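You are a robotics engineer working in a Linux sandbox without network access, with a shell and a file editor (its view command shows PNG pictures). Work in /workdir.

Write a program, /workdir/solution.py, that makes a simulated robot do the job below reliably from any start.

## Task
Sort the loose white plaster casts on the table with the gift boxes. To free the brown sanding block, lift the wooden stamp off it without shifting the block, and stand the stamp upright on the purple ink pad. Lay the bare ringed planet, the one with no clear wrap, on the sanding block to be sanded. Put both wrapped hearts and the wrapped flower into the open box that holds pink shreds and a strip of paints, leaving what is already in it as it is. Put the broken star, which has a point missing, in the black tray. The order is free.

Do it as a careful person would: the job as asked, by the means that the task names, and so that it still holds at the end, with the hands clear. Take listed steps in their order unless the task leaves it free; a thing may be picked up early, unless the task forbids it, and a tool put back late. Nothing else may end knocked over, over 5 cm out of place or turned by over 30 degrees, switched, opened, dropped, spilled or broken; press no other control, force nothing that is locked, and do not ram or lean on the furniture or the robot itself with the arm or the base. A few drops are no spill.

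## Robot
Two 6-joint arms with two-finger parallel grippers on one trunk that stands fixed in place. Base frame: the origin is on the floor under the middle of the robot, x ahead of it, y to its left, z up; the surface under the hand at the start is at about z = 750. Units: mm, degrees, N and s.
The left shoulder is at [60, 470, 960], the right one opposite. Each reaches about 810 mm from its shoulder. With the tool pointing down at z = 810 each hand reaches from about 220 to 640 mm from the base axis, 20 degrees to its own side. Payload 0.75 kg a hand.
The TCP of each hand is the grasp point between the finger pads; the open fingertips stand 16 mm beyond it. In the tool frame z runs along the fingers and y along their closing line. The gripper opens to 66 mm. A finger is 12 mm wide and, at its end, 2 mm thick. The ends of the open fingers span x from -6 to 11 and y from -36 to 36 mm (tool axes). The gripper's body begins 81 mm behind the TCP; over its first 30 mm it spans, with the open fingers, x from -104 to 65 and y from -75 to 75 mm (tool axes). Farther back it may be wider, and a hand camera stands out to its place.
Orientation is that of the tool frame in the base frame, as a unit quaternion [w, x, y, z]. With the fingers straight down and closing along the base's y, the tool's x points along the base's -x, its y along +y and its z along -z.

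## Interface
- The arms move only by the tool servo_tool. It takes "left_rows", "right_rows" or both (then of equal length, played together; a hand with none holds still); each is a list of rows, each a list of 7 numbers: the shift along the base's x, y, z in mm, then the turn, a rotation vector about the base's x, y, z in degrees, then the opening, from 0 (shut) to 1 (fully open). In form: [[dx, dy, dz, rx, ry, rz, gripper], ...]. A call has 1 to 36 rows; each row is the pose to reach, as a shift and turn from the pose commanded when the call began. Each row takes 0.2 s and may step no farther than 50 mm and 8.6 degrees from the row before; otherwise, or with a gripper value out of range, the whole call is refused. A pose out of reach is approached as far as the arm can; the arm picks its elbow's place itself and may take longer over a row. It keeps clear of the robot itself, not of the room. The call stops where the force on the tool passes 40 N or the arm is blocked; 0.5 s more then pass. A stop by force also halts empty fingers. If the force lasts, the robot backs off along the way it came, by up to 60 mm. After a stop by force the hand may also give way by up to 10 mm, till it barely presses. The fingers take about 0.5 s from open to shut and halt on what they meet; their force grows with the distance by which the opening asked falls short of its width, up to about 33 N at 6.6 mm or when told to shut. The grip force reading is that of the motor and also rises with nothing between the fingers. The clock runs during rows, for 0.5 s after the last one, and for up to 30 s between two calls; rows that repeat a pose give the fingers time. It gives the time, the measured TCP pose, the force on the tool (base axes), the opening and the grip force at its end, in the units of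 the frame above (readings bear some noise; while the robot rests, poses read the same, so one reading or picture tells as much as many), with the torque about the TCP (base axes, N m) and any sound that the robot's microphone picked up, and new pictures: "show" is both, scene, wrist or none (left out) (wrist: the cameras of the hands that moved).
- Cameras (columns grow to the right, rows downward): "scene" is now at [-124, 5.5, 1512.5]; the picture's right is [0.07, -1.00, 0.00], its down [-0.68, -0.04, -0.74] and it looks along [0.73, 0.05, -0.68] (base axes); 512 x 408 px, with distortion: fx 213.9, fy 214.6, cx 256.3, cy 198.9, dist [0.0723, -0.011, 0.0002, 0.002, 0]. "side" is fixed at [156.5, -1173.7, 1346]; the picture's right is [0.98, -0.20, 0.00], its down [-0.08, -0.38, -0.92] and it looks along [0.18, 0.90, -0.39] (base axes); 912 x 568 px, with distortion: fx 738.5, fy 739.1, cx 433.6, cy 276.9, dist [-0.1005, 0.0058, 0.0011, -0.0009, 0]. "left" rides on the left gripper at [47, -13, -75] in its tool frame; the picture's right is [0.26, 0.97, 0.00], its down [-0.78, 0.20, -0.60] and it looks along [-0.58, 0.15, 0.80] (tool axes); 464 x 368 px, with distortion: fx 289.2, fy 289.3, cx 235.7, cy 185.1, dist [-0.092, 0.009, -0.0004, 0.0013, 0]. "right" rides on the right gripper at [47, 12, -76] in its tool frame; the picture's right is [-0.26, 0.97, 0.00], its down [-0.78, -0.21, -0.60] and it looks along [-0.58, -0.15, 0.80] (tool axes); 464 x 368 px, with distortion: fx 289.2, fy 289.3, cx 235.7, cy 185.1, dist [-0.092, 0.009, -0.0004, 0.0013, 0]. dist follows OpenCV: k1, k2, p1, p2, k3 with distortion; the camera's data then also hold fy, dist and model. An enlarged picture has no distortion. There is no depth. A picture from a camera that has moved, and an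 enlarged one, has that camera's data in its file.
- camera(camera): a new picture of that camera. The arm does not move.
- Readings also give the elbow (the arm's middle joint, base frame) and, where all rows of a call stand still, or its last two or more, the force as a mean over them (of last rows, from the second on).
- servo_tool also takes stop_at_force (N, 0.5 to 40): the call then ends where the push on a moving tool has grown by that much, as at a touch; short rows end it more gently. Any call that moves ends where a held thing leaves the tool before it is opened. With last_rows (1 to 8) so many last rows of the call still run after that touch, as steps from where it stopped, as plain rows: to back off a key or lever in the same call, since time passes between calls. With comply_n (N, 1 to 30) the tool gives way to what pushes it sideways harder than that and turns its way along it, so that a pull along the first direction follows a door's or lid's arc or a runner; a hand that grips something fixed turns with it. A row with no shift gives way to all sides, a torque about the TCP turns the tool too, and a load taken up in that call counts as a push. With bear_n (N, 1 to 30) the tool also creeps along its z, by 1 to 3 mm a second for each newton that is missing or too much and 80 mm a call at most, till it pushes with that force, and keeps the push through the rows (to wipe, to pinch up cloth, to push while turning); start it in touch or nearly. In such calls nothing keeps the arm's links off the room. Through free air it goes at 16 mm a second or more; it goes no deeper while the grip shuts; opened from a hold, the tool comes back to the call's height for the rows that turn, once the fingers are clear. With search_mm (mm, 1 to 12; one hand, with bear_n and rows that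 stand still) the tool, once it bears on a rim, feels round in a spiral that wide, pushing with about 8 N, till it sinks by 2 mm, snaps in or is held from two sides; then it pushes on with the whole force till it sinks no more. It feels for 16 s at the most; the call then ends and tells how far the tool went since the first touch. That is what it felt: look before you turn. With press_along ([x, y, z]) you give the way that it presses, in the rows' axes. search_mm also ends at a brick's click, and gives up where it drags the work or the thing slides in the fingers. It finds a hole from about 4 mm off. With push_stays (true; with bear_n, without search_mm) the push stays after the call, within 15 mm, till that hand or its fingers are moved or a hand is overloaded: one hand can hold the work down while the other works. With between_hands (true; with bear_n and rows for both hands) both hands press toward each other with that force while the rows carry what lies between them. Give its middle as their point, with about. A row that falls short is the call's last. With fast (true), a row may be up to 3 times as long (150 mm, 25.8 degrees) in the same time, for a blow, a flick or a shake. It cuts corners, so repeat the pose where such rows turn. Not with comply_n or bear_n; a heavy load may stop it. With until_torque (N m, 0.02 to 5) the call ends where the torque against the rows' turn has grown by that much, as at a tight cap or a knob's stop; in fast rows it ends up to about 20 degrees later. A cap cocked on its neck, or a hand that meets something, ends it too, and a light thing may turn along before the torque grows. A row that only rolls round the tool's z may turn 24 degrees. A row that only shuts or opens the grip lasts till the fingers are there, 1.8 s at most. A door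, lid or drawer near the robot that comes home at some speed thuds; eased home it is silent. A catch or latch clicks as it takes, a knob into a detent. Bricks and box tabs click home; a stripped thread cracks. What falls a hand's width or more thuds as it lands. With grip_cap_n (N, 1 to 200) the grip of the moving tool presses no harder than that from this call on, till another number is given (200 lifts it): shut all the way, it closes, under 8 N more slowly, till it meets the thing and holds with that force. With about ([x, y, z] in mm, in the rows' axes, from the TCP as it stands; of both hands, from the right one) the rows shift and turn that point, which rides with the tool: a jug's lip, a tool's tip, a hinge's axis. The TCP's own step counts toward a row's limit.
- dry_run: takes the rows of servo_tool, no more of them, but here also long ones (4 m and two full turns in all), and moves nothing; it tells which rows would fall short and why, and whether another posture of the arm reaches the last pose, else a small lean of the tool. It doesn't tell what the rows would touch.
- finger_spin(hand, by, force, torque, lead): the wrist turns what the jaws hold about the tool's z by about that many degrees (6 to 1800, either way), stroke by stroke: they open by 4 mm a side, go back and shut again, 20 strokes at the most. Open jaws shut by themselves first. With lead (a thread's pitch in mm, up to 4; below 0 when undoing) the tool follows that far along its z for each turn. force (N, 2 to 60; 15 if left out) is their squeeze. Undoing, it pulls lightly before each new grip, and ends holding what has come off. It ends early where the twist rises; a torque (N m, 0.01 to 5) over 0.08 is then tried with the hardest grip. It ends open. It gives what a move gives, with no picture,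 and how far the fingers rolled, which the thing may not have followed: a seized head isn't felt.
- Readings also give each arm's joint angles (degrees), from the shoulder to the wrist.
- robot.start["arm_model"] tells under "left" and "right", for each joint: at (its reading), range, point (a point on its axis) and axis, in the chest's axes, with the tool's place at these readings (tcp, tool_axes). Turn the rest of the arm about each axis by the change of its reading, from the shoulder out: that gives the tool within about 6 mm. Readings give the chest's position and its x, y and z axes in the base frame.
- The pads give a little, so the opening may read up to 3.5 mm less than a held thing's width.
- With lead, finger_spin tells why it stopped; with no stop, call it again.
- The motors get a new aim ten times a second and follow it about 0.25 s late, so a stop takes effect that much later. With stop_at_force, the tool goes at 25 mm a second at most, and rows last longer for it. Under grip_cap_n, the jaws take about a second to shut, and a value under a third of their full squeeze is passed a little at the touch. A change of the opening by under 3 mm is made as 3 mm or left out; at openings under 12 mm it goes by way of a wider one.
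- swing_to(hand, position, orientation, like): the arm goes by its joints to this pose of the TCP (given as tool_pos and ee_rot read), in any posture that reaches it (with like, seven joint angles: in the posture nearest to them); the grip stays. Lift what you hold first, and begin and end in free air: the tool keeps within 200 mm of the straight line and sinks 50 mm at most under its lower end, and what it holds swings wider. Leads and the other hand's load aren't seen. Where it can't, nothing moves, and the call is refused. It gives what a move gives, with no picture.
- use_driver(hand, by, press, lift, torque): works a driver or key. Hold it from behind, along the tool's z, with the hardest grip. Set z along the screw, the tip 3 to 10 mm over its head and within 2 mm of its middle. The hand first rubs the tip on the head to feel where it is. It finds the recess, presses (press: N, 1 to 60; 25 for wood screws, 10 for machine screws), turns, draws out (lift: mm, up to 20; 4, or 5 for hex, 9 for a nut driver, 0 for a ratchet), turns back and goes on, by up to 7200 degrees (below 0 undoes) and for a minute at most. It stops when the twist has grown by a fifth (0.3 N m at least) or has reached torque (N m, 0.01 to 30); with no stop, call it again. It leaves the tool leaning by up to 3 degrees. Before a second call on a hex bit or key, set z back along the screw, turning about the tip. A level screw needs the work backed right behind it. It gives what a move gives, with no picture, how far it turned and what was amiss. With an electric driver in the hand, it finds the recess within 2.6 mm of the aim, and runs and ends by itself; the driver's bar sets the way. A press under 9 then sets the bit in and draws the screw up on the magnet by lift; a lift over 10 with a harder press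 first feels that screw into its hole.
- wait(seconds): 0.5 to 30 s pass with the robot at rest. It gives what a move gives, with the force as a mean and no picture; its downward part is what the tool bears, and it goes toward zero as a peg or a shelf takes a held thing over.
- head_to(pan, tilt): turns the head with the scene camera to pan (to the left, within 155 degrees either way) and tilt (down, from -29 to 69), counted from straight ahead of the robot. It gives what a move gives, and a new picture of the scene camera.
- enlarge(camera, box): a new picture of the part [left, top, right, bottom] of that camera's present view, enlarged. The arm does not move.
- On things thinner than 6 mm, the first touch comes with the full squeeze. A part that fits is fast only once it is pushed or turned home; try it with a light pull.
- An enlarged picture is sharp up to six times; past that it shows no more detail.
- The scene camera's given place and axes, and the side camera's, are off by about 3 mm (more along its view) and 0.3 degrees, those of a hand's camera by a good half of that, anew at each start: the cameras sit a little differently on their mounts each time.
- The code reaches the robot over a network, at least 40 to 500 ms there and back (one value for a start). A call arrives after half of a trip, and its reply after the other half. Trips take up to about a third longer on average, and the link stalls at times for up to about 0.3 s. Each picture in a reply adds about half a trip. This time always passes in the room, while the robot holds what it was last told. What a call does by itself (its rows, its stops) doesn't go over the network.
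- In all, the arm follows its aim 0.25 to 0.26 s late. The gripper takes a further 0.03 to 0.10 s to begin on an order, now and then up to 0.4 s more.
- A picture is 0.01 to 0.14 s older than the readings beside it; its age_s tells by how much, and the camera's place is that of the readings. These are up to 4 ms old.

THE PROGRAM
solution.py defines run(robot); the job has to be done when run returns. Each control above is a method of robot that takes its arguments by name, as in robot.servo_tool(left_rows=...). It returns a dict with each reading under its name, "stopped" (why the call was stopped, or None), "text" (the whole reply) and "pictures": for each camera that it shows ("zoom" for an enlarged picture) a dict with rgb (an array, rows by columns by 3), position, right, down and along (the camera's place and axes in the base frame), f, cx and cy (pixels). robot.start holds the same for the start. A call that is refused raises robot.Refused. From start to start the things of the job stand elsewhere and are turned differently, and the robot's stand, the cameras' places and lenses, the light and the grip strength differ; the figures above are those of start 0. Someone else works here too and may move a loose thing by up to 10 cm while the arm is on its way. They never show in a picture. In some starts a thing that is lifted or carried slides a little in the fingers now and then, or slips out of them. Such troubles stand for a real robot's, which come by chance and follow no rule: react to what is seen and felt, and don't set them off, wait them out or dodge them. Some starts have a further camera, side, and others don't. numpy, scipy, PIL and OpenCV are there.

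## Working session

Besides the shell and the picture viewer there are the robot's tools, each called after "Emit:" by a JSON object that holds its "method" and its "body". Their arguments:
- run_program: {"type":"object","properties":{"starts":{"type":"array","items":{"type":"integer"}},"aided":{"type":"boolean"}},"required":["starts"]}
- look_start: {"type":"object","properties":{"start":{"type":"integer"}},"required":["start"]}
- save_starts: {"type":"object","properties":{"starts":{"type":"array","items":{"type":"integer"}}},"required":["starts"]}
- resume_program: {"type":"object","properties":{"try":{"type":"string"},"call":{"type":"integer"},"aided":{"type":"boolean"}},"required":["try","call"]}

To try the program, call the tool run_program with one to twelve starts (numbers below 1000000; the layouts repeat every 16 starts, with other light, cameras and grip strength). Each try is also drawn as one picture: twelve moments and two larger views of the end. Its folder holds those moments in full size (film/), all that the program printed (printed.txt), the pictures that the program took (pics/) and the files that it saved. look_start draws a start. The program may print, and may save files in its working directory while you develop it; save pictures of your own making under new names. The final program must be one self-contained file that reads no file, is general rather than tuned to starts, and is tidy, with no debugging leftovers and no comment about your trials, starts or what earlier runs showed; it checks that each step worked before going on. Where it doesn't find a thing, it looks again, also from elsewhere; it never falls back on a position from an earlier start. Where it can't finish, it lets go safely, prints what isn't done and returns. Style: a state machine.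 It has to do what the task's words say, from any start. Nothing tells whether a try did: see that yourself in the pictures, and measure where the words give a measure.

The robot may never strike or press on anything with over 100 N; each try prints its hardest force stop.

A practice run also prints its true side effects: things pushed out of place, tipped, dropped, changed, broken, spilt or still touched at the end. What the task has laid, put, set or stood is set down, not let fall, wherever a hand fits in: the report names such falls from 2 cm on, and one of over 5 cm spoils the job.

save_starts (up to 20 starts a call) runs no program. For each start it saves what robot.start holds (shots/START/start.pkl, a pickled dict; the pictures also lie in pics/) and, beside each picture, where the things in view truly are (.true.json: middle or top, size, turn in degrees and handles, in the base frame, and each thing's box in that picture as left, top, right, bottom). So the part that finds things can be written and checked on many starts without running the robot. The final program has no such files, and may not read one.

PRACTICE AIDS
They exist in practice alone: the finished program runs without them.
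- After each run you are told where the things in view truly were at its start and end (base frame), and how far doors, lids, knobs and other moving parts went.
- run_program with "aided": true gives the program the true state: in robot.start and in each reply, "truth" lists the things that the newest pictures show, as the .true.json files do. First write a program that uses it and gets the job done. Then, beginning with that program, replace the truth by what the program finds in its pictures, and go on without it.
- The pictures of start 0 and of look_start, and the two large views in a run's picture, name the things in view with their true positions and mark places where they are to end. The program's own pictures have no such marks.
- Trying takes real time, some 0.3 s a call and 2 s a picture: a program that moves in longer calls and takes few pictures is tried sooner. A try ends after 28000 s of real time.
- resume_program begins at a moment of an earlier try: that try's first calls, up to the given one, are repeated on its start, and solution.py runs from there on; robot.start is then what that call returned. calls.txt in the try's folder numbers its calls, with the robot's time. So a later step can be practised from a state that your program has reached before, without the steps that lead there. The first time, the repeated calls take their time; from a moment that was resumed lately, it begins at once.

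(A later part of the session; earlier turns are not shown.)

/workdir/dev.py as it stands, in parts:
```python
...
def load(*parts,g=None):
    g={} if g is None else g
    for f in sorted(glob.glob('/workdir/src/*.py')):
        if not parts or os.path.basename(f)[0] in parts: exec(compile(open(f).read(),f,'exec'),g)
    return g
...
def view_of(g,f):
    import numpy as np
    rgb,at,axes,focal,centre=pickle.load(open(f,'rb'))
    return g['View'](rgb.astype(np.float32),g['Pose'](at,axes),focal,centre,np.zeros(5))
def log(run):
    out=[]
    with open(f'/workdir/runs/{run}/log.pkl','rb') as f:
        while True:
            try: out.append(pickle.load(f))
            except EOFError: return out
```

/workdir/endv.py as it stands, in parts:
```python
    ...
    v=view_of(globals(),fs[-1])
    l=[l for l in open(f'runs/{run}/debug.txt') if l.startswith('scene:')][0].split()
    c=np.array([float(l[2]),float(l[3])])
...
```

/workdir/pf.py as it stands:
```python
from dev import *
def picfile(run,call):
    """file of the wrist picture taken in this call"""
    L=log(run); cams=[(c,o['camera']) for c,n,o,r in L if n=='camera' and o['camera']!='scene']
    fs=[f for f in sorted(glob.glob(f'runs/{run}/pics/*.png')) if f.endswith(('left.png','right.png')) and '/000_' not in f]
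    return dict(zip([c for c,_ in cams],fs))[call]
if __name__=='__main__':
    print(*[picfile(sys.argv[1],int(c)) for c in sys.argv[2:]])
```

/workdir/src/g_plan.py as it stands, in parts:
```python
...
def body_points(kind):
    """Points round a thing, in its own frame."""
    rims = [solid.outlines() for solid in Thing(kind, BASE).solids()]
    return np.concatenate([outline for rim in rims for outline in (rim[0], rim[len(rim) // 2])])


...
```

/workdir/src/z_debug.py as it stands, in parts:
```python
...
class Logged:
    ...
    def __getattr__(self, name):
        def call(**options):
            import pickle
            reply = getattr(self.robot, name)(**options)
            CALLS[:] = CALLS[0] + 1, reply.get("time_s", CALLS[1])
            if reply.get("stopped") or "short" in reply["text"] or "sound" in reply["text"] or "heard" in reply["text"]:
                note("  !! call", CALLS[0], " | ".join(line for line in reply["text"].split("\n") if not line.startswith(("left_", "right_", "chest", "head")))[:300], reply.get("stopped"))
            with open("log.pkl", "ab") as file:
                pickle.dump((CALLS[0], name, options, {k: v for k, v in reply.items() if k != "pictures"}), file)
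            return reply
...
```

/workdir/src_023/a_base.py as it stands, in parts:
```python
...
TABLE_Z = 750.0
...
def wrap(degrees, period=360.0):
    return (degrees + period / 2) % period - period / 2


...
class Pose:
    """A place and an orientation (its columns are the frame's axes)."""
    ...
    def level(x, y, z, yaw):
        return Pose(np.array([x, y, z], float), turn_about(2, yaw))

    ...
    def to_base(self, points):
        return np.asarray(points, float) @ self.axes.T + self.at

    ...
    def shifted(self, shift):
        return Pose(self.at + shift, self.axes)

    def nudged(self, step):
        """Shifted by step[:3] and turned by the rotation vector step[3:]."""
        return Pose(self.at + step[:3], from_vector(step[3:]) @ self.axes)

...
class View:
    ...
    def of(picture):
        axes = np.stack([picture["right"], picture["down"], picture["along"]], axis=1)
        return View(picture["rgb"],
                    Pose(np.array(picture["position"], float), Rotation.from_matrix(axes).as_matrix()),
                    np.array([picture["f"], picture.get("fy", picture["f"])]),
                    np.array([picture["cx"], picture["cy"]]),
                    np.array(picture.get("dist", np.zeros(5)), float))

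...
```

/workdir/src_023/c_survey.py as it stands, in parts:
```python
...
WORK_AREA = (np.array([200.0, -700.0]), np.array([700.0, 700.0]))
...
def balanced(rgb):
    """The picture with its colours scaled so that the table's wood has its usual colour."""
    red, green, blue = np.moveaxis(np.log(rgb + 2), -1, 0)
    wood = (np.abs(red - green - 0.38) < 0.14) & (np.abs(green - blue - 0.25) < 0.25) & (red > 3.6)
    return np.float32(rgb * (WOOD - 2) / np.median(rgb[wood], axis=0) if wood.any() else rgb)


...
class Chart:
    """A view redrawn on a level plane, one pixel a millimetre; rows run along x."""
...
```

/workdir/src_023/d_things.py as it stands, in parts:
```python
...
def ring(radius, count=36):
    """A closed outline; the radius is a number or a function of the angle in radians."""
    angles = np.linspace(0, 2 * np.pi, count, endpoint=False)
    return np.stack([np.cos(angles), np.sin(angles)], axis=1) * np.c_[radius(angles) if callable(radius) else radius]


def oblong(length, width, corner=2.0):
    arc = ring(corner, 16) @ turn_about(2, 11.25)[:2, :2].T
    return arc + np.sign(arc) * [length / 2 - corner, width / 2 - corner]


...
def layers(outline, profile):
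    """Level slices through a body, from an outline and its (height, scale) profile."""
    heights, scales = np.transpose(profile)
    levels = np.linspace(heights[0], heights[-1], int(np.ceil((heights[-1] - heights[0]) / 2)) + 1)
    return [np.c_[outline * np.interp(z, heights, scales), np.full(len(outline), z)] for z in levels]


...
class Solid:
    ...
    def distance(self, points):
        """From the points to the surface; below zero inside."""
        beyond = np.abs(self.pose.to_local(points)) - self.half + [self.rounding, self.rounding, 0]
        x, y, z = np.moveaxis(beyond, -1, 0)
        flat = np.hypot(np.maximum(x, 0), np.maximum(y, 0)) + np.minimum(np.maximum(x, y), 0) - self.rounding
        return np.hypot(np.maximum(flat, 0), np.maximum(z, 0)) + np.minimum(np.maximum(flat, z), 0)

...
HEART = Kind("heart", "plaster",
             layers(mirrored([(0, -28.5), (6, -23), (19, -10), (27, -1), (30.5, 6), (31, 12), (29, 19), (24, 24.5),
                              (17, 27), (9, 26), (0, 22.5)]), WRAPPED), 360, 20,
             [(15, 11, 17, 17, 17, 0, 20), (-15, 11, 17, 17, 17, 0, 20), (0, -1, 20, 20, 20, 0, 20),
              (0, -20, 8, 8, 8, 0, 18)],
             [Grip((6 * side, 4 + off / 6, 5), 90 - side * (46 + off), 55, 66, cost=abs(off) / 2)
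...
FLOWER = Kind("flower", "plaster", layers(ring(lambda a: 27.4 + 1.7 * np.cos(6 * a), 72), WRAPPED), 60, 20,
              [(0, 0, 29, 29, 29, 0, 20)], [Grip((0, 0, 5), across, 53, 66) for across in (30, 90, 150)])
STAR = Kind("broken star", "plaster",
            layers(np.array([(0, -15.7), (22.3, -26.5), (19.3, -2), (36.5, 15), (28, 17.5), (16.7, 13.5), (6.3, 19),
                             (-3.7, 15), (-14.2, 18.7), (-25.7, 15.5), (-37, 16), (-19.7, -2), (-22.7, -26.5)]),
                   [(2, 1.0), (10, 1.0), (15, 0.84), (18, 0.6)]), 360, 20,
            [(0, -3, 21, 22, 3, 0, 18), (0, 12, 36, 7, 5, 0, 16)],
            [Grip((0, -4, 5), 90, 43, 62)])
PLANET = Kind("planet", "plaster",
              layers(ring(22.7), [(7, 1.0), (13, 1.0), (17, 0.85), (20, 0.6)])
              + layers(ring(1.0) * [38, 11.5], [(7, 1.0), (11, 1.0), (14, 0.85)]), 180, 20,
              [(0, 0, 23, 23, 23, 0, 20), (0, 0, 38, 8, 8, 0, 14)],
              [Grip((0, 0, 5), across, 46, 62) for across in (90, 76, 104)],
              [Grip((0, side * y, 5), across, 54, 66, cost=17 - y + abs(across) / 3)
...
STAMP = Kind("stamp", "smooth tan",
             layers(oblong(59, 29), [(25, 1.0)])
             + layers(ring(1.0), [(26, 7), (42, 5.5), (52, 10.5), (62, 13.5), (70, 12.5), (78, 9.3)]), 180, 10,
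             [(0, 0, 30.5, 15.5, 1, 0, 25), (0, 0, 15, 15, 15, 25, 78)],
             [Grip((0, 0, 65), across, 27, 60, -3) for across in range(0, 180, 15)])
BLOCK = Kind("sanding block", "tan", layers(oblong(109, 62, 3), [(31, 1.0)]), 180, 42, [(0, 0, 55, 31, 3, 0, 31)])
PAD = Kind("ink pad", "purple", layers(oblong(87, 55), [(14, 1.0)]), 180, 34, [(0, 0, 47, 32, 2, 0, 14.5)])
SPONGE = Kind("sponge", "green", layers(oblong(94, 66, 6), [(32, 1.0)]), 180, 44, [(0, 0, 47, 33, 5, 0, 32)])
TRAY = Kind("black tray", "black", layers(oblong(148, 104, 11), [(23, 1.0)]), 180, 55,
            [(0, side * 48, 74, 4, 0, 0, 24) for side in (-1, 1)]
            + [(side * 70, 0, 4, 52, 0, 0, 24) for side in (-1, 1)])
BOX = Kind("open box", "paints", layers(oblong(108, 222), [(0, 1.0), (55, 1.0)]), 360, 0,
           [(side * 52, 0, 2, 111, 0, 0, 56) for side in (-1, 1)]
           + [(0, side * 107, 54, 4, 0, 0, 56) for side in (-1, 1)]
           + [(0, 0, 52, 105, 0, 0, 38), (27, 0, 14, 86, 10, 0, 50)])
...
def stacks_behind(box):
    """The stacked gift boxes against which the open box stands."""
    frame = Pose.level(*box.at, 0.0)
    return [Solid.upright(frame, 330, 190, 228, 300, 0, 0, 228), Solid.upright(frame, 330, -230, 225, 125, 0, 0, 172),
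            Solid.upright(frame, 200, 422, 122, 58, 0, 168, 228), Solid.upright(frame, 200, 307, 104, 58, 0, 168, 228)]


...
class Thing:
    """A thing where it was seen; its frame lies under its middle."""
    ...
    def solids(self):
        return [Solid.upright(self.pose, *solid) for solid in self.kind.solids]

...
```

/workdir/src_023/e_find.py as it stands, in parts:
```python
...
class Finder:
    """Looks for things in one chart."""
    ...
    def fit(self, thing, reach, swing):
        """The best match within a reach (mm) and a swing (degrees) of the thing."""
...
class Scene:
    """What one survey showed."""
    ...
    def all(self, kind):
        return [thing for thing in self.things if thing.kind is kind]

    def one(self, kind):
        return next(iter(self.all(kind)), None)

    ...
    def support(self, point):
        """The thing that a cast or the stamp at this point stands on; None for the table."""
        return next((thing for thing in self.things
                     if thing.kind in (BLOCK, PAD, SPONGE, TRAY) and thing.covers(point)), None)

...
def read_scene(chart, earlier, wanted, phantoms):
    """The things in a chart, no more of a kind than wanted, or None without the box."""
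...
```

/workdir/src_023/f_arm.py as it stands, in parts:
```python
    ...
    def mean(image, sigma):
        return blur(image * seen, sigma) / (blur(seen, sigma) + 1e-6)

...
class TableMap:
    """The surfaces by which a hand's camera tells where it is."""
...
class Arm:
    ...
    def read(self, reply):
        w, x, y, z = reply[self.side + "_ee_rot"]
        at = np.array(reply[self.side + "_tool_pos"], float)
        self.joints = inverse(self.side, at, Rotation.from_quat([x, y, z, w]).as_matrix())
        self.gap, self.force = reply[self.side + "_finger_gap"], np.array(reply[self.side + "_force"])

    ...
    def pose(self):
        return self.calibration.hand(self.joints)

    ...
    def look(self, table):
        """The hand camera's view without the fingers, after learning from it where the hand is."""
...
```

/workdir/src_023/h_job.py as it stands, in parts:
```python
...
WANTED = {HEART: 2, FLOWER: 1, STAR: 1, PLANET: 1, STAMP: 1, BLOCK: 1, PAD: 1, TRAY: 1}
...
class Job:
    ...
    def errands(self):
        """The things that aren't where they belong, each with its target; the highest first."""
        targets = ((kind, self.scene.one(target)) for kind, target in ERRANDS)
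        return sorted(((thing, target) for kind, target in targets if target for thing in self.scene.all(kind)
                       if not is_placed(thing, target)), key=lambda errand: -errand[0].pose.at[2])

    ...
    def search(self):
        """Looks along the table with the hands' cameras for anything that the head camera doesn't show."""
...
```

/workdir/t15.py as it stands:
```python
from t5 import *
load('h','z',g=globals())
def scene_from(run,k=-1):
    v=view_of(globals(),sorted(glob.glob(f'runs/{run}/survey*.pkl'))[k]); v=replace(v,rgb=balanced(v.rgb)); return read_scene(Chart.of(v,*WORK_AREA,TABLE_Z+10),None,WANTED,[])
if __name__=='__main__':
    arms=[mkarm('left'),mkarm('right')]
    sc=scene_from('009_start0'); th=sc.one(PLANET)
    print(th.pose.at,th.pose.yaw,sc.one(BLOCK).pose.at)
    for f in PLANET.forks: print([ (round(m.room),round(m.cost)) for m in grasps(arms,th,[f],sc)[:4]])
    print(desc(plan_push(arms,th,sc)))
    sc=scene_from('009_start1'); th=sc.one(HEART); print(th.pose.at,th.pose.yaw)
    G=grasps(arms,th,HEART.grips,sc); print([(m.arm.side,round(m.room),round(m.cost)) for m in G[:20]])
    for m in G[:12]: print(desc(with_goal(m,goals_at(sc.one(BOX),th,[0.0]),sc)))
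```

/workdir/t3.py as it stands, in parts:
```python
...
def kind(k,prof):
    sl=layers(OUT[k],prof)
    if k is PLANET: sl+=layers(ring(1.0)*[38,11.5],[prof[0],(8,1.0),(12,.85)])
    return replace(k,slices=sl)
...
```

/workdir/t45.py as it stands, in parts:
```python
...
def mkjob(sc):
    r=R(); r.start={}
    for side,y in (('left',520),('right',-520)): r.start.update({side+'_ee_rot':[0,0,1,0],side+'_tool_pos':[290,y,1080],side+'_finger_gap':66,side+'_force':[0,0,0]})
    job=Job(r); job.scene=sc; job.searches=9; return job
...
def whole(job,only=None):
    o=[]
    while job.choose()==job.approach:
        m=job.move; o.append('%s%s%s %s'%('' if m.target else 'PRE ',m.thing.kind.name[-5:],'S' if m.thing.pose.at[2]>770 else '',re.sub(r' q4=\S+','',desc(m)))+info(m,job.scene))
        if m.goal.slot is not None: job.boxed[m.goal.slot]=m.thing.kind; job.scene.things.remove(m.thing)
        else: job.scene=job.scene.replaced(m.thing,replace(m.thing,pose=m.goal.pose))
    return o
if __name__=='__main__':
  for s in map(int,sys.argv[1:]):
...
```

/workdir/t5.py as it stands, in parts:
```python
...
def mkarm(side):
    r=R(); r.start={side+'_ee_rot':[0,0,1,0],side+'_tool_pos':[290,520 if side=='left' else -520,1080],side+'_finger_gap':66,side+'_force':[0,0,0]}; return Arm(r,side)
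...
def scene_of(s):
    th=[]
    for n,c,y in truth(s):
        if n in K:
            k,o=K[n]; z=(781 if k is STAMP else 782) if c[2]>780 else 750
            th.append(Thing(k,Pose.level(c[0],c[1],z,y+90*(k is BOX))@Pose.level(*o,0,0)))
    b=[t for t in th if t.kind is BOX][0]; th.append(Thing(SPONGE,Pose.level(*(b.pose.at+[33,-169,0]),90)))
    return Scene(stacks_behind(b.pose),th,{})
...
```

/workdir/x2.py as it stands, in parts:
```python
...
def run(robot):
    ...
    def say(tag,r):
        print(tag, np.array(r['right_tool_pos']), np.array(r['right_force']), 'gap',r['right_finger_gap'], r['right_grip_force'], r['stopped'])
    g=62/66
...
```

```bash
cd /workdir; cat > t55.py <<'EOF'
# stamp outline variants on saved head and hand pictures
from t15 import *
from pf import picfile
import collections
KNOB=layers(ring(1.0), [(26, 7), (42, 5.5), (52, 10.5), (62, 13.5), (70, 12.5), (78, 9.3)])
V={z:replace(STAMP,slices=layers(oblong(59,29),[(z,1.0),(25,1.0)])+KNOB) for z in (25,16,8,2)}
R_=collections.defaultdict(list)
for run in sys.argv[1:]:
    L=open(f'runs/{run}/debug.txt').read().split('\n')
    v=view_of(globals(),sorted(glob.glob(f'runs/{run}/survey*.pkl'))[0]); v=replace(v,rgb=balanced(v.rgb))
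    ch=Chart.of(v,*WORK_AREA,TABLE_Z+10); sc=read_scene(ch,None,WANTED,[]); st=sc.one(STAMP); bl=sc.one(BLOCK)
    ref=np.r_[bl.pose.at[:2]+[-1,0],781]; table=TableMap(v,sc)
    f=Finder(ch)
    for z,k in V.items():
        t=f.fit(Thing(k,Pose.level(*st.pose.at,90)),8,24); R_['head',z].append([*(t.pose.at-ref)[:2],wrap(t.pose.yaw-90,180),t.score])
    cal=[l for l in L if ' cal right' in l][-1]; state=np.array(cal[cal.index('[')+1:cal.index(']')].split(),float)
    for l in L:
        if l.startswith('  look stamp'):
            c=int(l.split()[-1]); pf=picfile(run,c); P=json.load(open(pf[:-3]+'json')); P['rgb']=cv2.imread(pf)[...,::-1].copy()
            rep=[r for cc,n,o,r in log(run) if cc<c and 'right_tool_pos' in r][-1]
            arm=mkarm('right'); arm.read(rep); arm.calibration.state[:9]=state; arm.calibration.spread*=0.1
            arm.robot.camera=lambda camera:{'pictures':{'right':P}}
            view=arm.look(table)
            if not arm.calibration.gains: continue
            fi=Finder(Chart.of(view,ref[:2]-130,ref[:2]+130,781+50))
            for z,k in V.items():
                t=fi.fit(Thing(k,Pose.level(*st.pose.at,st.pose.yaw)),14,16); R_['hand',z].append([*(t.pose.at-ref)[:2],wrap(t.pose.yaw-90,180),t.score])
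for k in sorted(R_):
    a=np.array(R_[k]); print(k,len(a),'mean',a.mean(0).round(2).tolist(),'sd',a.std(0).round(2).tolist(),'max yaw',np.abs(a[:,2]).max(),'min score %.2f'%a[:,3].min())
EOF
python3 t55.py $(cd runs; ls -d 02[1236]_start*)
```

```text
('hand', 2) 29 mean [1.07, -1.44, -1.45, 0.44] sd [1.68, 1.38, 10.39, 0.04] max yaw 19.0 min score 0.34
('hand', 8) 29 mean [1.23, -2.09, -3.93, 0.46] sd [1.54, 1.76, 9.83, 0.05] max yaw 19.0 min score 0.36
('hand', 16) 29 mean [0.79, -1.39, -2.69, 0.51] sd [1.09, 1.51, 7.39, 0.05] max yaw 15.0 min score 0.42
('hand', 25) 29 mean [0.52, -1.48, -1.72, 0.56] sd [0.9, 1.5, 4.35, 0.06] max yaw 10.0 min score 0.44
('head', 2) 28 mean [-2.27, 0.48, -3.61, 0.4] sd [1.13, 0.66, 4.3, 0.02] max yaw 11.0 min score 0.35
('head', 8) 28 mean [-1.51, 0.49, -0.61, 0.46] sd [0.63, 0.58, 1.32, 0.03] max yaw 3.0 min score 0.40
('head', 16) 28 mean [-1.54, 1.05, -1.11, 0.5] sd [0.59, 0.58, 1.08, 0.03] max yaw 3.0 min score 0.44
('head', 25) 28 mean [-0.95, 0.85, 0.75, 0.6] sd [1.06, 0.48, 2.82, 0.05] max yaw 7.0 min score 0.52
```

```bash
cd /workdir; python3 - <<'EOF'
from t15 import *
for s in range(16):
    sc=scene_of(s); b=sc.one(BOX).pose.at
    H=sorted(sc.all(HEART),key=lambda t:t.pose.at[1])
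    f=lambda t:'(%4d %4d %4d)'%(*(t.pose.at-b)[:2],t.pose.yaw)
    print('%2d'%s,b[:2],'heart',f(H[1]),'flower',f(sc.one(FLOWER)),'star',f(sc.one(STAR)),'tray',f(sc.one(TRAY)),'pl',f(sc.one(PLANET)))
EOF
```

```text
 0 [332. 229.] heart (  22  187 -169) flower (  34  342  -17) star ( -10 -600   80) tray ( 171 -515   65) pl (  33 -429    0)
 1 [382.  79.] heart (   3  171   93) flower (  16  317  115) star (  12 -546 -129) tray ( 148 -499  -89) pl (  33 -429    0)
 2 [332. 179.] heart (  -6  162 -167) flower (  21  308 -155) star (   2 -518 -176) tray ( 169 -508   88) pl (  33 -429    0)
 3 [382.  29.] heart (  13  190 -158) flower (  20  302  -78) star (  17 -526   21) tray ( 172 -501  165) pl (  33 -429    0)
 4 [382.  79.] heart (   9  220  176) flower (  34  320  -38) star (  23 -523  160) tray ( 148 -499  -89) pl (  33 -429    0)
 5 [282.  79.] heart (  31  172   -1) flower (   4  296   16) star (   0 -550   32) tray ( 148 -499  -89) pl (  33 -429    0)
 6 [282. 179.] heart ( -15  161   93) flower (  16  367   88) star (   7 -528  143) tray ( 187 -509   91) pl (  33 -429    0)
 7 [382.  79.] heart (  34  160  -90) flower (  28  233    4) star (   7 -535   93) tray ( 148 -499  -89) pl (  33 -429    0)
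 8 [432. 129.] heart (   0  211  175) flower (  33  310  -36) star (  24 -629  117) tray ( 148 -499  -89) pl (  33 -429    0)
 9 [432.  79.] heart (  25  167 -179) flower (  22  278 -149) star (   1 -588   10) tray ( 152 -509  101) pl (  33 -429    0)
10 [382. 179.] heart (  27  281  -73) flower (  23  369  -66) star (  21 -659   -1) tray ( 180 -521   70) pl (  33 -429    0)
11 [332. 129.] heart (  -1  182  -57) flower (   4  285  -20) star ( 103 -621   94) tray ( 148 -499  -89) pl (  33 -429    0)
12 [282. 129.] heart (  15  169   -9) flower (  -1  258    3) star (   0 -560  160) tray ( 148 -499  -89) pl (  33 -429    0)
13 [382. 179.] heart (  34  160  -90) flower (  -5  234 -172) star (  22 -604   75) tray ( 148 -499  -89) pl (  33 -429    0)
14 [282. 229.] heart (   6  205  116) flower (  21  306  -46) star (   4 -591  -81) tray ( 148 -499  -89) pl (  33 -429    0)
15 [382. 179.] heart (  34  160  -90) flower (   7  262   91) star (  50 -501    4) tray ( 148 -499  -89) pl (  33 -429    0)
```

```bash
cd /workdir; cat > t56.py <<'EOF'
# offline: synthetic layouts
from t45 import *
def synth(seed):
    r=np.random.default_rng(seed); sc=scene_of(7); b=sc.one(BOX).pose.at
    new=np.array([r.choice([282,282,332,382,432,432,482]),r.choice([-21,29,29,79,129,179,229,229,279]),750.])
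    T=[replace(t,pose=t.pose.shifted(new-b)) for t in sc.things if t.kind in (BOX,BLOCK,PAD,SPONGE,STAMP,PLANET) or t.pose.at[2]>770]
    sc=Scene(stacks_behind(T[0].pose.shifted(new-T[0].pose.at)),T,{})
    for k,xr,yr in ((TRAY,(148,190),(-525,-495)),(HEART,(-15,35),(160,285)),(FLOWER,(-5,35),(230,370)),(STAR,(-10,105),(-660,-500))):
        for _ in range(500):
            t=Thing(k,Pose.level(new[0]+r.uniform(*xr),new[1]+r.uniform(*yr),750,r.uniform(-180,180)))
            pts=t.pose.to_base(body_points(k))
            if min(so.distance(pts).min() for so in sc.solids())>8 and sc.support(t.pose.at) is None: break
        sc.things.append(t)
    sc.things=[replace(t,pose=t.pose.nudged(np.r_[r.normal(0,1.2,2),0,0,0,r.normal(0,2.5)])) if t.kind is not BOX else t for t in sc.things]
    job=mkjob(sc)
    for arm in job.arms: arm.calibration.state[:9]=r.normal(0,[1,1,1.2,3,2,3,4,4,2])
    return job
if __name__=='__main__':
  for seed in range(int(sys.argv[1]),int(sys.argv[2])):
    job=synth(seed); b=job.scene.one(BOX).pose.at; t0=time.time(); o=whole(job)
    left=['%s %s y%d'%(t.kind.name,(t.pose.at-b)[:2].round(),t.pose.yaw) for t,_ in job.errands()]
    bad=[x for x in o if float(x.split('cost')[1].split()[0])>50 or int(re.search(r'room(-?\d+)',x).group(1))<3]
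    print(seed,b[:2],'%.0fs'%(time.time()-t0),len(o),'LEFT '+str(left) if left else 'ok',' | '.join(x[:75] for x in bad),flush=True)
EOF
(timeout 2400 python3 t56.py 0 60 > v/s1.txt 2>&1 &); (timeout 2400 python3 t56.py 60 120 > v/s2.txt 2>&1 &)
```

```text
(no output)
```

Emit:
{"method": "run_program", "body": {"starts": [131,132,133,134,135,136]}}

```text
start 131: the program ran to its end; ended at 396 s after 234 calls; force stops 0; side effects: none; picture: runs/027_start131/film.png
truly, at the start (base frame, mm): stamp middle [414.0, -320.0, 820.0], turned -90.0 degrees; ink pad middle [410.0, -226.0, 757.0], turned 0.0 degrees; wrapped plaster heart middle [395.0, 223.0, 760.0], turned -158.0 degrees; sample box top [382.0, 29.0, 753.0], turned -88.0 degrees; wrapped plaster flower middle [402.0, 331.0, 760.0], turned -78.0 degrees; wrapped plaster heart middle [413.0, -140.0, 793.0], turned -90.0 degrees; plaster planet middle [415.0, -400.0, 761.0], turned 0.0 degrees; sanding block middle [415.0, -320.0, 766.0], turned -90.0 degrees; broken plaster star middle [399.0, -502.0, 759.0], turned 21.0 degrees; black tray top [554.0, -472.0, 754.0], turned 165.0 degrees; sample box tuck flap middle [476.0, 32.0, 928.0], turned to 59.0 degrees (shut 0.0, open 90.0); sample box lid middle [456.0, 31.0, 855.0], turned to 115.0 degrees (shut 0.0, open 150.0); brown paint pot lid middle [407.0, 73.0, 797.0], turned to -0.0 degrees (shut 0.0, open 160.0); yellow paint pot lid middle [408.0, 45.0, 797.0], turned to -0.0 degrees (shut 0.0, open 160.0); blue paint pot lid middle [406.0, 102.0, 796.0], turned to -0.0 degrees (shut 0.0, open 160.0); green paint pot lid middle [409.0, 16.0, 797.0], turned to -0.0 degrees (shut 0.0, open 160.0)
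truly, at the end (base frame, mm): stamp middle [417.0, -232.0, 803.0], turned -176.0 degrees; ink pad middle [411.0, -226.0, 757.0], turned 0.0 degrees; wrapped plaster heart middle [368.0, 26.0, 803.0], turned -110.0 degrees; wrapped plaster flower middle [362.0, -28.0, 798.0], turned -136.0 degrees; wrapped plaster heart middle [358.0, 93.0, 799.0], turned -107.0 degrees; plaster planet middle [411.0, -322.0, 790.0], turned -53.0 degrees; sanding block middle [414.0, -321.0, 766.0], turned -90.0 degrees; broken plaster star middle [559.0, -479.0, 764.0], turned 39.0 degrees; black tray top [554.0, -472.0, 754.0], turned 165.0 degrees; gift box lid middle [573.0, 435.0, 965.0], turned to -0.0 degrees (shut 0.0, open 150.0); gift box middle [573.0, 451.0, 948.0], turned -1.0 degrees; gift box lid middle [592.0, 448.0, 909.0], turned to -0.0 degrees (shut 0.0, open 150.0); gift box lid middle [592.0, 352.0, 965.0], turned to -0.0 degrees (shut 0.0, open 150.0); gift box middle [592.0, 464.0, 892.0], turned 1.0 degrees; card offcut middle [450.0, -600.0, 751.0], turned -90.0 degrees; gift box middle [592.0, 336.0, 948.0], turned 180.0 degrees
truly, parts that move: sample box tuck flap turns from 0 (shut) to 90 (open) degrees: 59 at the start, 59 to 59 on the way, 59 at the end; sample box lid turns from 0 (shut) to 150 (open) degrees: 115 at the start, 115 to 115.4 on the way, 115.4 at the end; brown paint pot lid turns from 0 (shut) to 160 (open) degrees: -0 at the start, -0 to -0 on the way, -0 at the end; yellow paint pot lid turns from 0 (shut) to 160 (open) degrees: -0 at the start, -0 to -0 on the way, -0 at the end; blue paint pot lid turns from 0 (shut) to 160 (open) degrees: -0 at the start, -0 to -0 on the way, -0 at the end; green paint pot lid turns from 0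 (shut) to 160 (open) degrees: -0 at the start, -0 to -0 on the way, -0 at the end; gift box lid turns from 0 (shut) to 150 (open) degrees: -0 at the start, -0 to -0 on the way, -0 at the end; gift box lid turns from 0 (shut) to 150 (open) degrees: -0 at the start, -0 to -0 on the way, -0 at the end
Done.

start 132: the program ran to its end; ended at 446 s after 226 calls; force stops 0; side effects: none; picture: runs/027_start132/film.png
truly, at the start (base frame, mm): stamp middle [414.0, -270.0, 820.0], turned -90.0 degrees; ink pad middle [410.0, -176.0, 757.0], turned 0.0 degrees; wrapped plaster heart middle [393.0, 303.0, 760.0], turned 176.0 degrees; sample box top [382.0, 79.0, 753.0], turned -88.0 degrees; wrapped plaster flower middle [416.0, 399.0, 760.0], turned -38.0 degrees; wrapped plaster heart middle [413.0, -90.0, 793.0], turned -90.0 degrees; plaster planet middle [415.0, -350.0, 761.0], turned 0.0 degrees; sanding block middle [415.0, -270.0, 766.0], turned -90.0 degrees; broken plaster star middle [409.0, -442.0, 759.0], turned 160.0 degrees; black tray top [530.0, -420.0, 754.0], turned -89.0 degrees; sample box tuck flap middle [476.0, 82.0, 928.0], turned to 59.0 degrees (shut 0.0, open 90.0); sample box lid middle [456.0, 81.0, 855.0], turned to 115.0 degrees (shut 0.0, open 150.0); green paint pot lid middle [409.0, 66.0, 797.0], turned to -0.0 degrees (shut 0.0, open 160.0); orange paint pot lid middle [409.0, 38.0, 797.0], turned to -0.0 degrees (shut 0.0, open 160.0); yellow paint pot lid middle [408.0, 95.0, 797.0], turned to -0.0 degrees (shut 0.0, open 160.0); pink paint pot lid middle [410.0, 9.0, 797.0], turned to -0.0 degrees (shut 0.0, open 160.0)
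truly, at the end (base frame, mm): stamp middle [414.0, -176.0, 803.0], turned -176.0 degrees; ink pad middle [411.0, -176.0, 757.0], turned 0.0 degrees; wrapped plaster heart middle [369.0, 69.0, 802.0], turned 112.0 degrees; sample box top [383.0, 79.0, 753.0], turned -89.0 degrees; wrapped plaster flower middle [366.0, 142.0, 799.0], turned -42.0 degrees; wrapped plaster heart middle [350.0, 6.0, 794.0], turned -139.0 degrees; plaster planet middle [410.0, -265.0, 790.0], turned -82.0 degrees; sanding block middle [413.0, -270.0, 766.0], turned -90.0 degrees; broken plaster star middle [532.0, -416.0, 764.0], turned 160.0 degrees; black tray top [530.0, -420.0, 754.0], turned -89.0 degrees; gift box lid middle [573.0, 485.0, 965.0], turned to -0.0 degrees (shut 0.0, open 150.0); gift box middle [573.0, 501.0, 948.0], turned -1.0 degrees; gift box lid middle [592.0, 402.0, 965.0], turned to -0.0 degrees (shut 0.0, open 150.0); gift box lid middle [592.0, 498.0, 909.0], turned to -0.0 degrees (shut 0.0, open 150.0); gift box middle [592.0, 514.0, 892.0], turned 1.0 degrees; gift box middle [592.0, 386.0, 948.0], turned 180.0 degrees
truly, parts that move: sample box tuck flap turns from 0 (shut) to 90 (open) degrees: 59 at the start, 59 to 59 on the way, 59 at the end; sample box lid turns from 0 (shut) to 150 (open) degrees: 115 at the start, 115 to 115.5 on the way, 115.5 at the end; green paint pot lid turns from 0 (shut) to 160 (open) degrees: -0 at the start, -0 to -0 on the way, -0 at the end; orange paint pot lid turns from 0 (shut) to 160 (open) degrees: -0 at the start, -0 to -0 on the way, -0 at the end; yellow paint pot lid turns from 0 (shut) to 160 (open) degrees: -0 at the start, -0 to -0 on the way, -0 at the end; pink paint pot lid turns from 0 (shut)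 to 160 (open) degrees: -0 at the start, -0 to -0 on the way, -0 at the end; gift box lid turns from 0 (shut) to 150 (open) degrees: -0 at the start, -0 to -0 on the way, -0 at the end; gift box lid turns from 0 (shut) to 150 (open) degrees: -0 at the start, -0 to -0 on the way, -0 at the end
Done.

start 133: the program ran to its end; ended at 492 s after 259 calls; force stops 0; side effects: none; picture: runs/027_start133/film.png
truly, at the start (base frame, mm): stamp middle [314.0, -270.0, 820.0], turned -90.0 degrees; ink pad middle [310.0, -176.0, 757.0], turned 0.0 degrees; wrapped plaster heart middle [312.0, 248.0, 760.0], turned -1.0 degrees; sample box top [282.0, 79.0, 753.0], turned -88.0 degrees; wrapped plaster flower middle [286.0, 375.0, 760.0], turned 16.0 degrees; wrapped plaster heart middle [313.0, -90.0, 793.0], turned -90.0 degrees; plaster planet middle [315.0, -350.0, 761.0], turned 0.0 degrees; sanding block middle [315.0, -270.0, 766.0], turned -90.0 degrees; broken plaster star middle [281.0, -476.0, 759.0], turned 32.0 degrees; black tray top [430.0, -420.0, 754.0], turned -89.0 degrees; sample box tuck flap middle [376.0, 82.0, 928.0], turned to 59.0 degrees (shut 0.0, open 90.0); sample box lid middle [356.0, 81.0, 855.0], turned to 115.0 degrees (shut 0.0, open 150.0); gift box middle [503.0, 28.0, 948.0], turned -180.0 degrees; gift box lid middle [503.0, 44.0, 965.0], turned to -0.0 degrees (shut 0.0, open 150.0); gift box lid middle [506.0, 21.0, 909.0], turned to -0.0 degrees (shut 0.0, open 150.0); orange paint pot lid middle [309.0, 38.0, 797.0], turned to -0.0 degrees (shut 0.0, open 160.0)
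truly, at the end (base frame, mm): stamp middle [306.0, -175.0, 803.0], turned -4.0 degrees; ink pad middle [310.0, -176.0, 757.0], turned 0.0 degrees; wrapped plaster heart middle [269.0, 84.0, 803.0], turned -72.0 degrees; sample box top [285.0, 79.0, 753.0], turned -89.0 degrees; wrapped plaster flower middle [273.0, 17.0, 799.0], turned -85.0 degrees; wrapped plaster heart middle [264.0, 147.0, 799.0], turned -111.0 degrees; plaster planet middle [311.0, -266.0, 790.0], turned -82.0 degrees; sanding block middle [313.0, -271.0, 766.0], turned -90.0 degrees; broken plaster star middle [427.0, -425.0, 764.0], turned 36.0 degrees; black tray top [430.0, -420.0, 754.0], turned -89.0 degrees; gift box lid middle [473.0, 485.0, 965.0], turned to -0.0 degrees (shut 0.0, open 150.0); gift box middle [473.0, 501.0, 948.0], turned 0.0 degrees; gift box lid middle [492.0, 402.0, 965.0], turned to -0.0 degrees (shut 0.0, open 150.0); gift box lid middle [492.0, 498.0, 909.0], turned to -0.0 degrees (shut 0.0, open 150.0); gift box middle [492.0, 514.0, 892.0], turned 1.0 degrees; gift box middle [492.0, 386.0, 948.0], turned 180.0 degrees
truly, parts that move: sample box tuck flap turns from 0 (shut) to 90 (open) degrees: 59 at the start, 59 to 59 on the way, 59 at the end; sample box lid turns from 0 (shut) to 150 (open) degrees: 115 at the start, 115 to 115 on the way, 115 at the end; gift box lid turns from 0 (shut) to 150 (open) degrees: -0 at the start, -0 to -0 on the way, -0 at the end; gift box lid turns from 0 (shut) to 150 (open) degrees: -0 at the start, -0 to -0 on the way, -0 at the end; orange paint pot lid turns from 0 (shut) to 160 (open) degrees: -0 at the start, -0 to -0 on the way, -0 at the end; gift box lid turns from 0 (shut) to 150 (open) degrees: -0 at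 the start, -0 to -0 on the way, -0 at the end; gift box lid turns from 0 (shut) to 150 (open) degrees: -0 at the start, -0 to -0 on the way, -0 at the end; gift box lid turns from 0 (shut) to 150 (open) degrees: -0 at the start, -0 to -0 on the way, -0 at the end
Trouble in 'aim': the broken star isn't where it was
Done.

start 134: the program ran to its end; ended at 484 s after 245 calls; force stops 0; side effects: none; picture: runs/027_start134/film.png
truly, at the start (base frame, mm): stamp middle [314.0, -170.0, 820.0], turned -90.0 degrees; ink pad middle [310.0, -76.0, 757.0], turned 0.0 degrees; wrapped plaster heart middle [270.0, 340.0, 760.0], turned 93.0 degrees; sample box top [282.0, 179.0, 753.0], turned -88.0 degrees; wrapped plaster flower middle [298.0, 546.0, 760.0], turned 88.0 degrees; wrapped plaster heart middle [313.0, 10.0, 793.0], turned -90.0 degrees; plaster planet middle [315.0, -250.0, 761.0], turned 0.0 degrees; sanding block middle [315.0, -170.0, 766.0], turned -90.0 degrees; broken plaster star middle [294.0, -348.0, 759.0], turned 144.0 degrees; black tray top [469.0, -330.0, 754.0], turned 91.0 degrees; sample box tuck flap middle [376.0, 182.0, 928.0], turned to 59.0 degrees (shut 0.0, open 90.0); sample box lid middle [356.0, 181.0, 855.0], turned to 115.0 degrees (shut 0.0, open 150.0); orange paint pot lid middle [309.0, 138.0, 797.0], turned to -0.0 degrees (shut 0.0, open 160.0); pink paint pot lid middle [310.0, 109.0, 797.0], turned to -0.0 degrees (shut 0.0, open 160.0); gift box lid middle [503.0, 144.0, 965.0], turned to -0.0 degrees (shut 0.0, open 150.0); green paint pot lid middle [309.0, 166.0, 797.0], turned to -0.0 degrees (shut 0.0, open 160.0)
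truly, at the end (base frame, mm): stamp middle [308.0, -76.0, 803.0], turned -8.0 degrees; ink pad middle [311.0, -76.0, 757.0], turned 0.0 degrees; wrapped plaster heart middle [271.0, 186.0, 802.0], turned 53.0 degrees; sample box top [285.0, 179.0, 753.0], turned -89.0 degrees; wrapped plaster flower middle [269.0, 113.0, 799.0], turned 50.0 degrees; wrapped plaster heart middle [257.0, 254.0, 797.0], turned -102.0 degrees; plaster planet middle [313.0, -168.0, 790.0], turned -102.0 degrees; sanding block middle [315.0, -170.0, 766.0], turned -90.0 degrees; broken plaster star middle [472.0, -325.0, 764.0], turned 152.0 degrees; black tray top [469.0, -330.0, 754.0], turned 91.0 degrees; gift box lid middle [473.0, 585.0, 965.0], turned to -0.0 degrees (shut 0.0, open 150.0); gift box lid middle [492.0, 502.0, 965.0], turned to -0.0 degrees (shut 0.0, open 150.0); gift box middle [473.0, 601.0, 948.0], turned -1.0 degrees; gift box middle [492.0, 486.0, 948.0], turned 180.0 degrees; gift box lid middle [499.0, 479.0, 909.0], turned to -0.0 degrees (shut 0.0, open 150.0); gift box lid middle [492.0, 598.0, 909.0], turned to -0.0 degrees (shut 0.0, open 150.0)
truly, parts that move: sample box tuck flap turns from 0 (shut) to 90 (open) degrees: 59 at the start, 59 to 59 on the way, 59 at the end; sample box lid turns from 0 (shut) to 150 (open) degrees: 115 at the start, 115 to 115.4 on the way, 115.4 at the end; orange paint pot lid turns from 0 (shut) to 160 (open) degrees: -0 at the start, -0 to -0 on the way, -0 at the end; pink paint pot lid turns from 0 (shut) to 160 (open) degrees: -0 at the start, -0 to -0 on the way, -0 at the end; gift box lid turns from 0 (shut) to 150 (open) degrees: -0 at the start, -0 to -0 on the way, -0 at the end; green paint pot lid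 turns from 0 (shut) to 160 (open) degrees: -0 at the start, -0 to -0 on the way, -0 at the end; gift box lid turns from 0 (shut) to 150 (open) degrees: -0 at the start, -0 to -0 on the way, -0 at the end; gift box lid turns from 0 (shut) to 150 (open) degrees: -0 at the start, -0 to -0 on the way, -0 at the end
Trouble in 'aim': the flower isn't where it was
Done.

start 135: the program ran to its end; ended at 481 s after 273 calls; force stops 0; side effects: none; picture: runs/027_start135/film.png
truly, at the start (base frame, mm): stamp middle [414.0, -270.0, 820.0], turned -90.0 degrees; ink pad middle [410.0, -176.0, 757.0], turned 0.0 degrees; wrapped plaster heart middle [413.0, 240.0, 760.0], turned -90.0 degrees; sample box top [382.0, 79.0, 753.0], turned -88.0 degrees; wrapped plaster flower middle [410.0, 312.0, 760.0], turned 4.0 degrees; wrapped plaster heart middle [413.0, -90.0, 793.0], turned -90.0 degrees; plaster planet middle [415.0, -350.0, 761.0], turned 0.0 degrees; sanding block middle [415.0, -270.0, 766.0], turned -90.0 degrees; broken plaster star middle [394.0, -459.0, 759.0], turned 93.0 degrees; black tray top [530.0, -420.0, 754.0], turned -89.0 degrees; sample box tuck flap middle [476.0, 82.0, 928.0], turned to 59.0 degrees (shut 0.0, open 90.0); sample box lid middle [456.0, 81.0, 855.0], turned to 115.0 degrees (shut 0.0, open 150.0); orange paint pot lid middle [409.0, 38.0, 797.0], turned to -0.0 degrees (shut 0.0, open 160.0); pink paint pot lid middle [410.0, 9.0, 797.0], turned to -0.0 degrees (shut 0.0, open 160.0); green paint pot lid middle [409.0, 66.0, 797.0], turned to -0.0 degrees (shut 0.0, open 160.0); yellow paint pot lid middle [408.0, 95.0, 797.0], turned to -0.0 degrees (shut 0.0, open 160.0)
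truly, at the end (base frame, mm): stamp middle [411.0, -170.0, 803.0], turned 3.0 degrees; ink pad middle [410.0, -176.0, 757.0], turned 0.0 degrees; wrapped plaster heart middle [370.0, 83.0, 804.0], turned -106.0 degrees; sample box top [384.0, 78.0, 753.0], turned -88.0 degrees; wrapped plaster flower middle [350.0, 142.0, 794.0], turned 75.0 degrees; wrapped plaster heart middle [366.0, 23.0, 798.0], turned -162.0 degrees; plaster planet middle [411.0, -265.0, 790.0], turned -87.0 degrees; sanding block middle [415.0, -270.0, 766.0], turned -90.0 degrees; broken plaster star middle [532.0, -417.0, 764.0], turned 142.0 degrees; black tray top [530.0, -420.0, 754.0], turned -89.0 degrees; gift box lid middle [573.0, 485.0, 965.0], turned to -0.0 degrees (shut 0.0, open 150.0); gift box middle [573.0, 501.0, 948.0], turned -1.0 degrees; gift box lid middle [592.0, 402.0, 965.0], turned to -0.0 degrees (shut 0.0, open 150.0); gift box lid middle [593.0, 498.0, 909.0], turned to -0.0 degrees (shut 0.0, open 150.0); gift box middle [592.0, 514.0, 892.0], turned 1.0 degrees; gift box middle [592.0, 386.0, 948.0], turned 180.0 degrees
truly, parts that move: sample box tuck flap turns from 0 (shut) to 90 (open) degrees: 59 at the start, 59 to 59 on the way, 59 at the end; sample box lid turns from 0 (shut) to 150 (open) degrees: 115 at the start, 115 to 116.3 on the way, 116.3 at the end; orange paint pot lid turns from 0 (shut) to 160 (open) degrees: -0 at the start, -0 to -0 on the way, -0 at the end; pink paint pot lid turns from 0 (shut) to 160 (open) degrees: -0 at the start, -0 to -0 on the way, -0 at the end; green paint pot lid turns from 0 (shut) to 160 (open) degrees: -0 at the start, -0 to -0 on the way, -0 at the end; yellow paint pot lid turns from 0 (shut) to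 160 (open) degrees: -0 at the start, -0 to -0 on the way, -0 at the end; gift box lid turns from 0 (shut) to 150 (open) degrees: -0 at the start, -0 to -0 on the way, -0 at the end; gift box lid turns from 0 (shut) to 150 (open) degrees: -0 at the start, -0 to -0 on the way, -0 at the end
Trouble in 'carry': the left arm was stopped: stopped in row 5 (left hand): the held thing left the tool; the commanded pose is now the measured one
Done.

start 136: the program ran to its end; ended at 376 s after 225 calls; force stops 0; side effects: none; picture: runs/027_start136/film.png
truly, at the start (base frame, mm): stamp middle [464.0, -220.0, 820.0], turned -90.0 degrees; ink pad middle [460.0, -126.0, 757.0], turned 0.0 degrees; wrapped plaster heart middle [434.0, 344.0, 760.0], turned 175.0 degrees; sample box top [432.0, 129.0, 753.0], turned -88.0 degrees; wrapped plaster flower middle [465.0, 439.0, 760.0], turned -36.0 degrees; wrapped plaster heart middle [463.0, -40.0, 793.0], turned -90.0 degrees; plaster planet middle [465.0, -300.0, 761.0], turned 0.0 degrees; sanding block middle [465.0, -220.0, 766.0], turned -90.0 degrees; broken plaster star middle [461.0, -501.0, 759.0], turned 117.0 degrees; black tray top [580.0, -370.0, 754.0], turned -89.0 degrees; sample box tuck flap middle [526.0, 132.0, 928.0], turned to 59.0 degrees (shut 0.0, open 90.0); sample box lid middle [506.0, 131.0, 855.0], turned to 115.0 degrees (shut 0.0, open 150.0); plaster rocket middle [421.0, 128.0, 781.0], turned -89.0 degrees; paper shred middle [399.0, 167.0, 781.0], its own corners [[379.0, 234.0, 799.0], [422.0, 102.0, 775.0], [425.0, 105.0, 774.0], [384.0, 234.0, 799.0]], 100% lying open; green paint pot lid middle [459.0, 116.0, 797.0], turned to -0.0 degrees (shut 0.0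, open 160.0); orange paint pot lid middle [460.0, 88.0, 797.0], turned to -0.0 degrees (shut 0.0, open 160.0)
truly, at the end (base frame, mm): stamp middle [466.0, -127.0, 803.0], turned -165.0 degrees; ink pad middle [460.0, -126.0, 757.0], turned 0.0 degrees; wrapped plaster heart middle [419.0, 116.0, 802.0], turned 120.0 degrees; sample box top [434.0, 128.0, 753.0], turned -88.0 degrees; wrapped plaster flower middle [420.0, 189.0, 799.0], turned -37.0 degrees; wrapped plaster heart middle [418.0, 60.0, 799.0], turned -93.0 degrees; plaster planet middle [461.0, -215.0, 790.0], turned 74.0 degrees; sanding block middle [464.0, -219.0, 766.0], turned -90.0 degrees; broken plaster star middle [553.0, -406.0, 773.0], turned 137.0 degrees; black tray top [580.0, -370.0, 754.0], turned -89.0 degrees; gift box lid middle [623.0, 535.0, 965.0], turned to -0.0 degrees (shut 0.0, open 150.0); gift box middle [623.0, 551.0, 948.0], turned -1.0 degrees; gift box lid middle [642.0, 452.0, 965.0], turned to -0.0 degrees (shut 0.0, open 150.0); gift box middle [642.0, 436.0, 948.0], turned 180.0 degrees; card offcut middle [500.0, -500.0, 751.0], turned -90.0 degrees; gift box lid middle [642.0, 548.0, 909.0], turned to -0.0 degrees (shut 0.0, open 150.0)
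truly, parts that move: sample box tuck flap turns from 0 (shut) to 90 (open) degrees: 59 at the start, 59 to 59 on the way, 59 at the end; sample box lid turns from 0 (shut) to 150 (open) degrees: 115 at the start, 115 to 115.3 on the way, 115.3 at the end; green paint pot lid turns from 0 (shut) to 160 (open) degrees: -0 at the start, -0 to -0 on the way, -0 at the end; orange paint pot lid turns from 0 (shut) to 160 (open) degrees: -0 at the start, -0 to -0 on the way, -0 at the end; gift box lid turns from 0 (shut) to 150 (open) degrees: -0 at the start, -0 to -0 on the way, -0 at the end; gift box lid turns from 0 (shut) to 150 (open) degrees: -0 at the start, -0 to -0 on the way, -0 at the end; gift box lid turns from 0 (shut) to 150 (open) degrees: -0 at the start, -0 to -0 on the way, -0 at the end; gift box lid turns from 0 (shut) to 150 (open) degrees: -0 at the start, -0 to -0 on the way, -0 at the end
Trouble in 'carry': the right arm was stopped: stopped in row 18 (right hand): the held thing left the tool; the commanded pose is now the measured one
Done.
```

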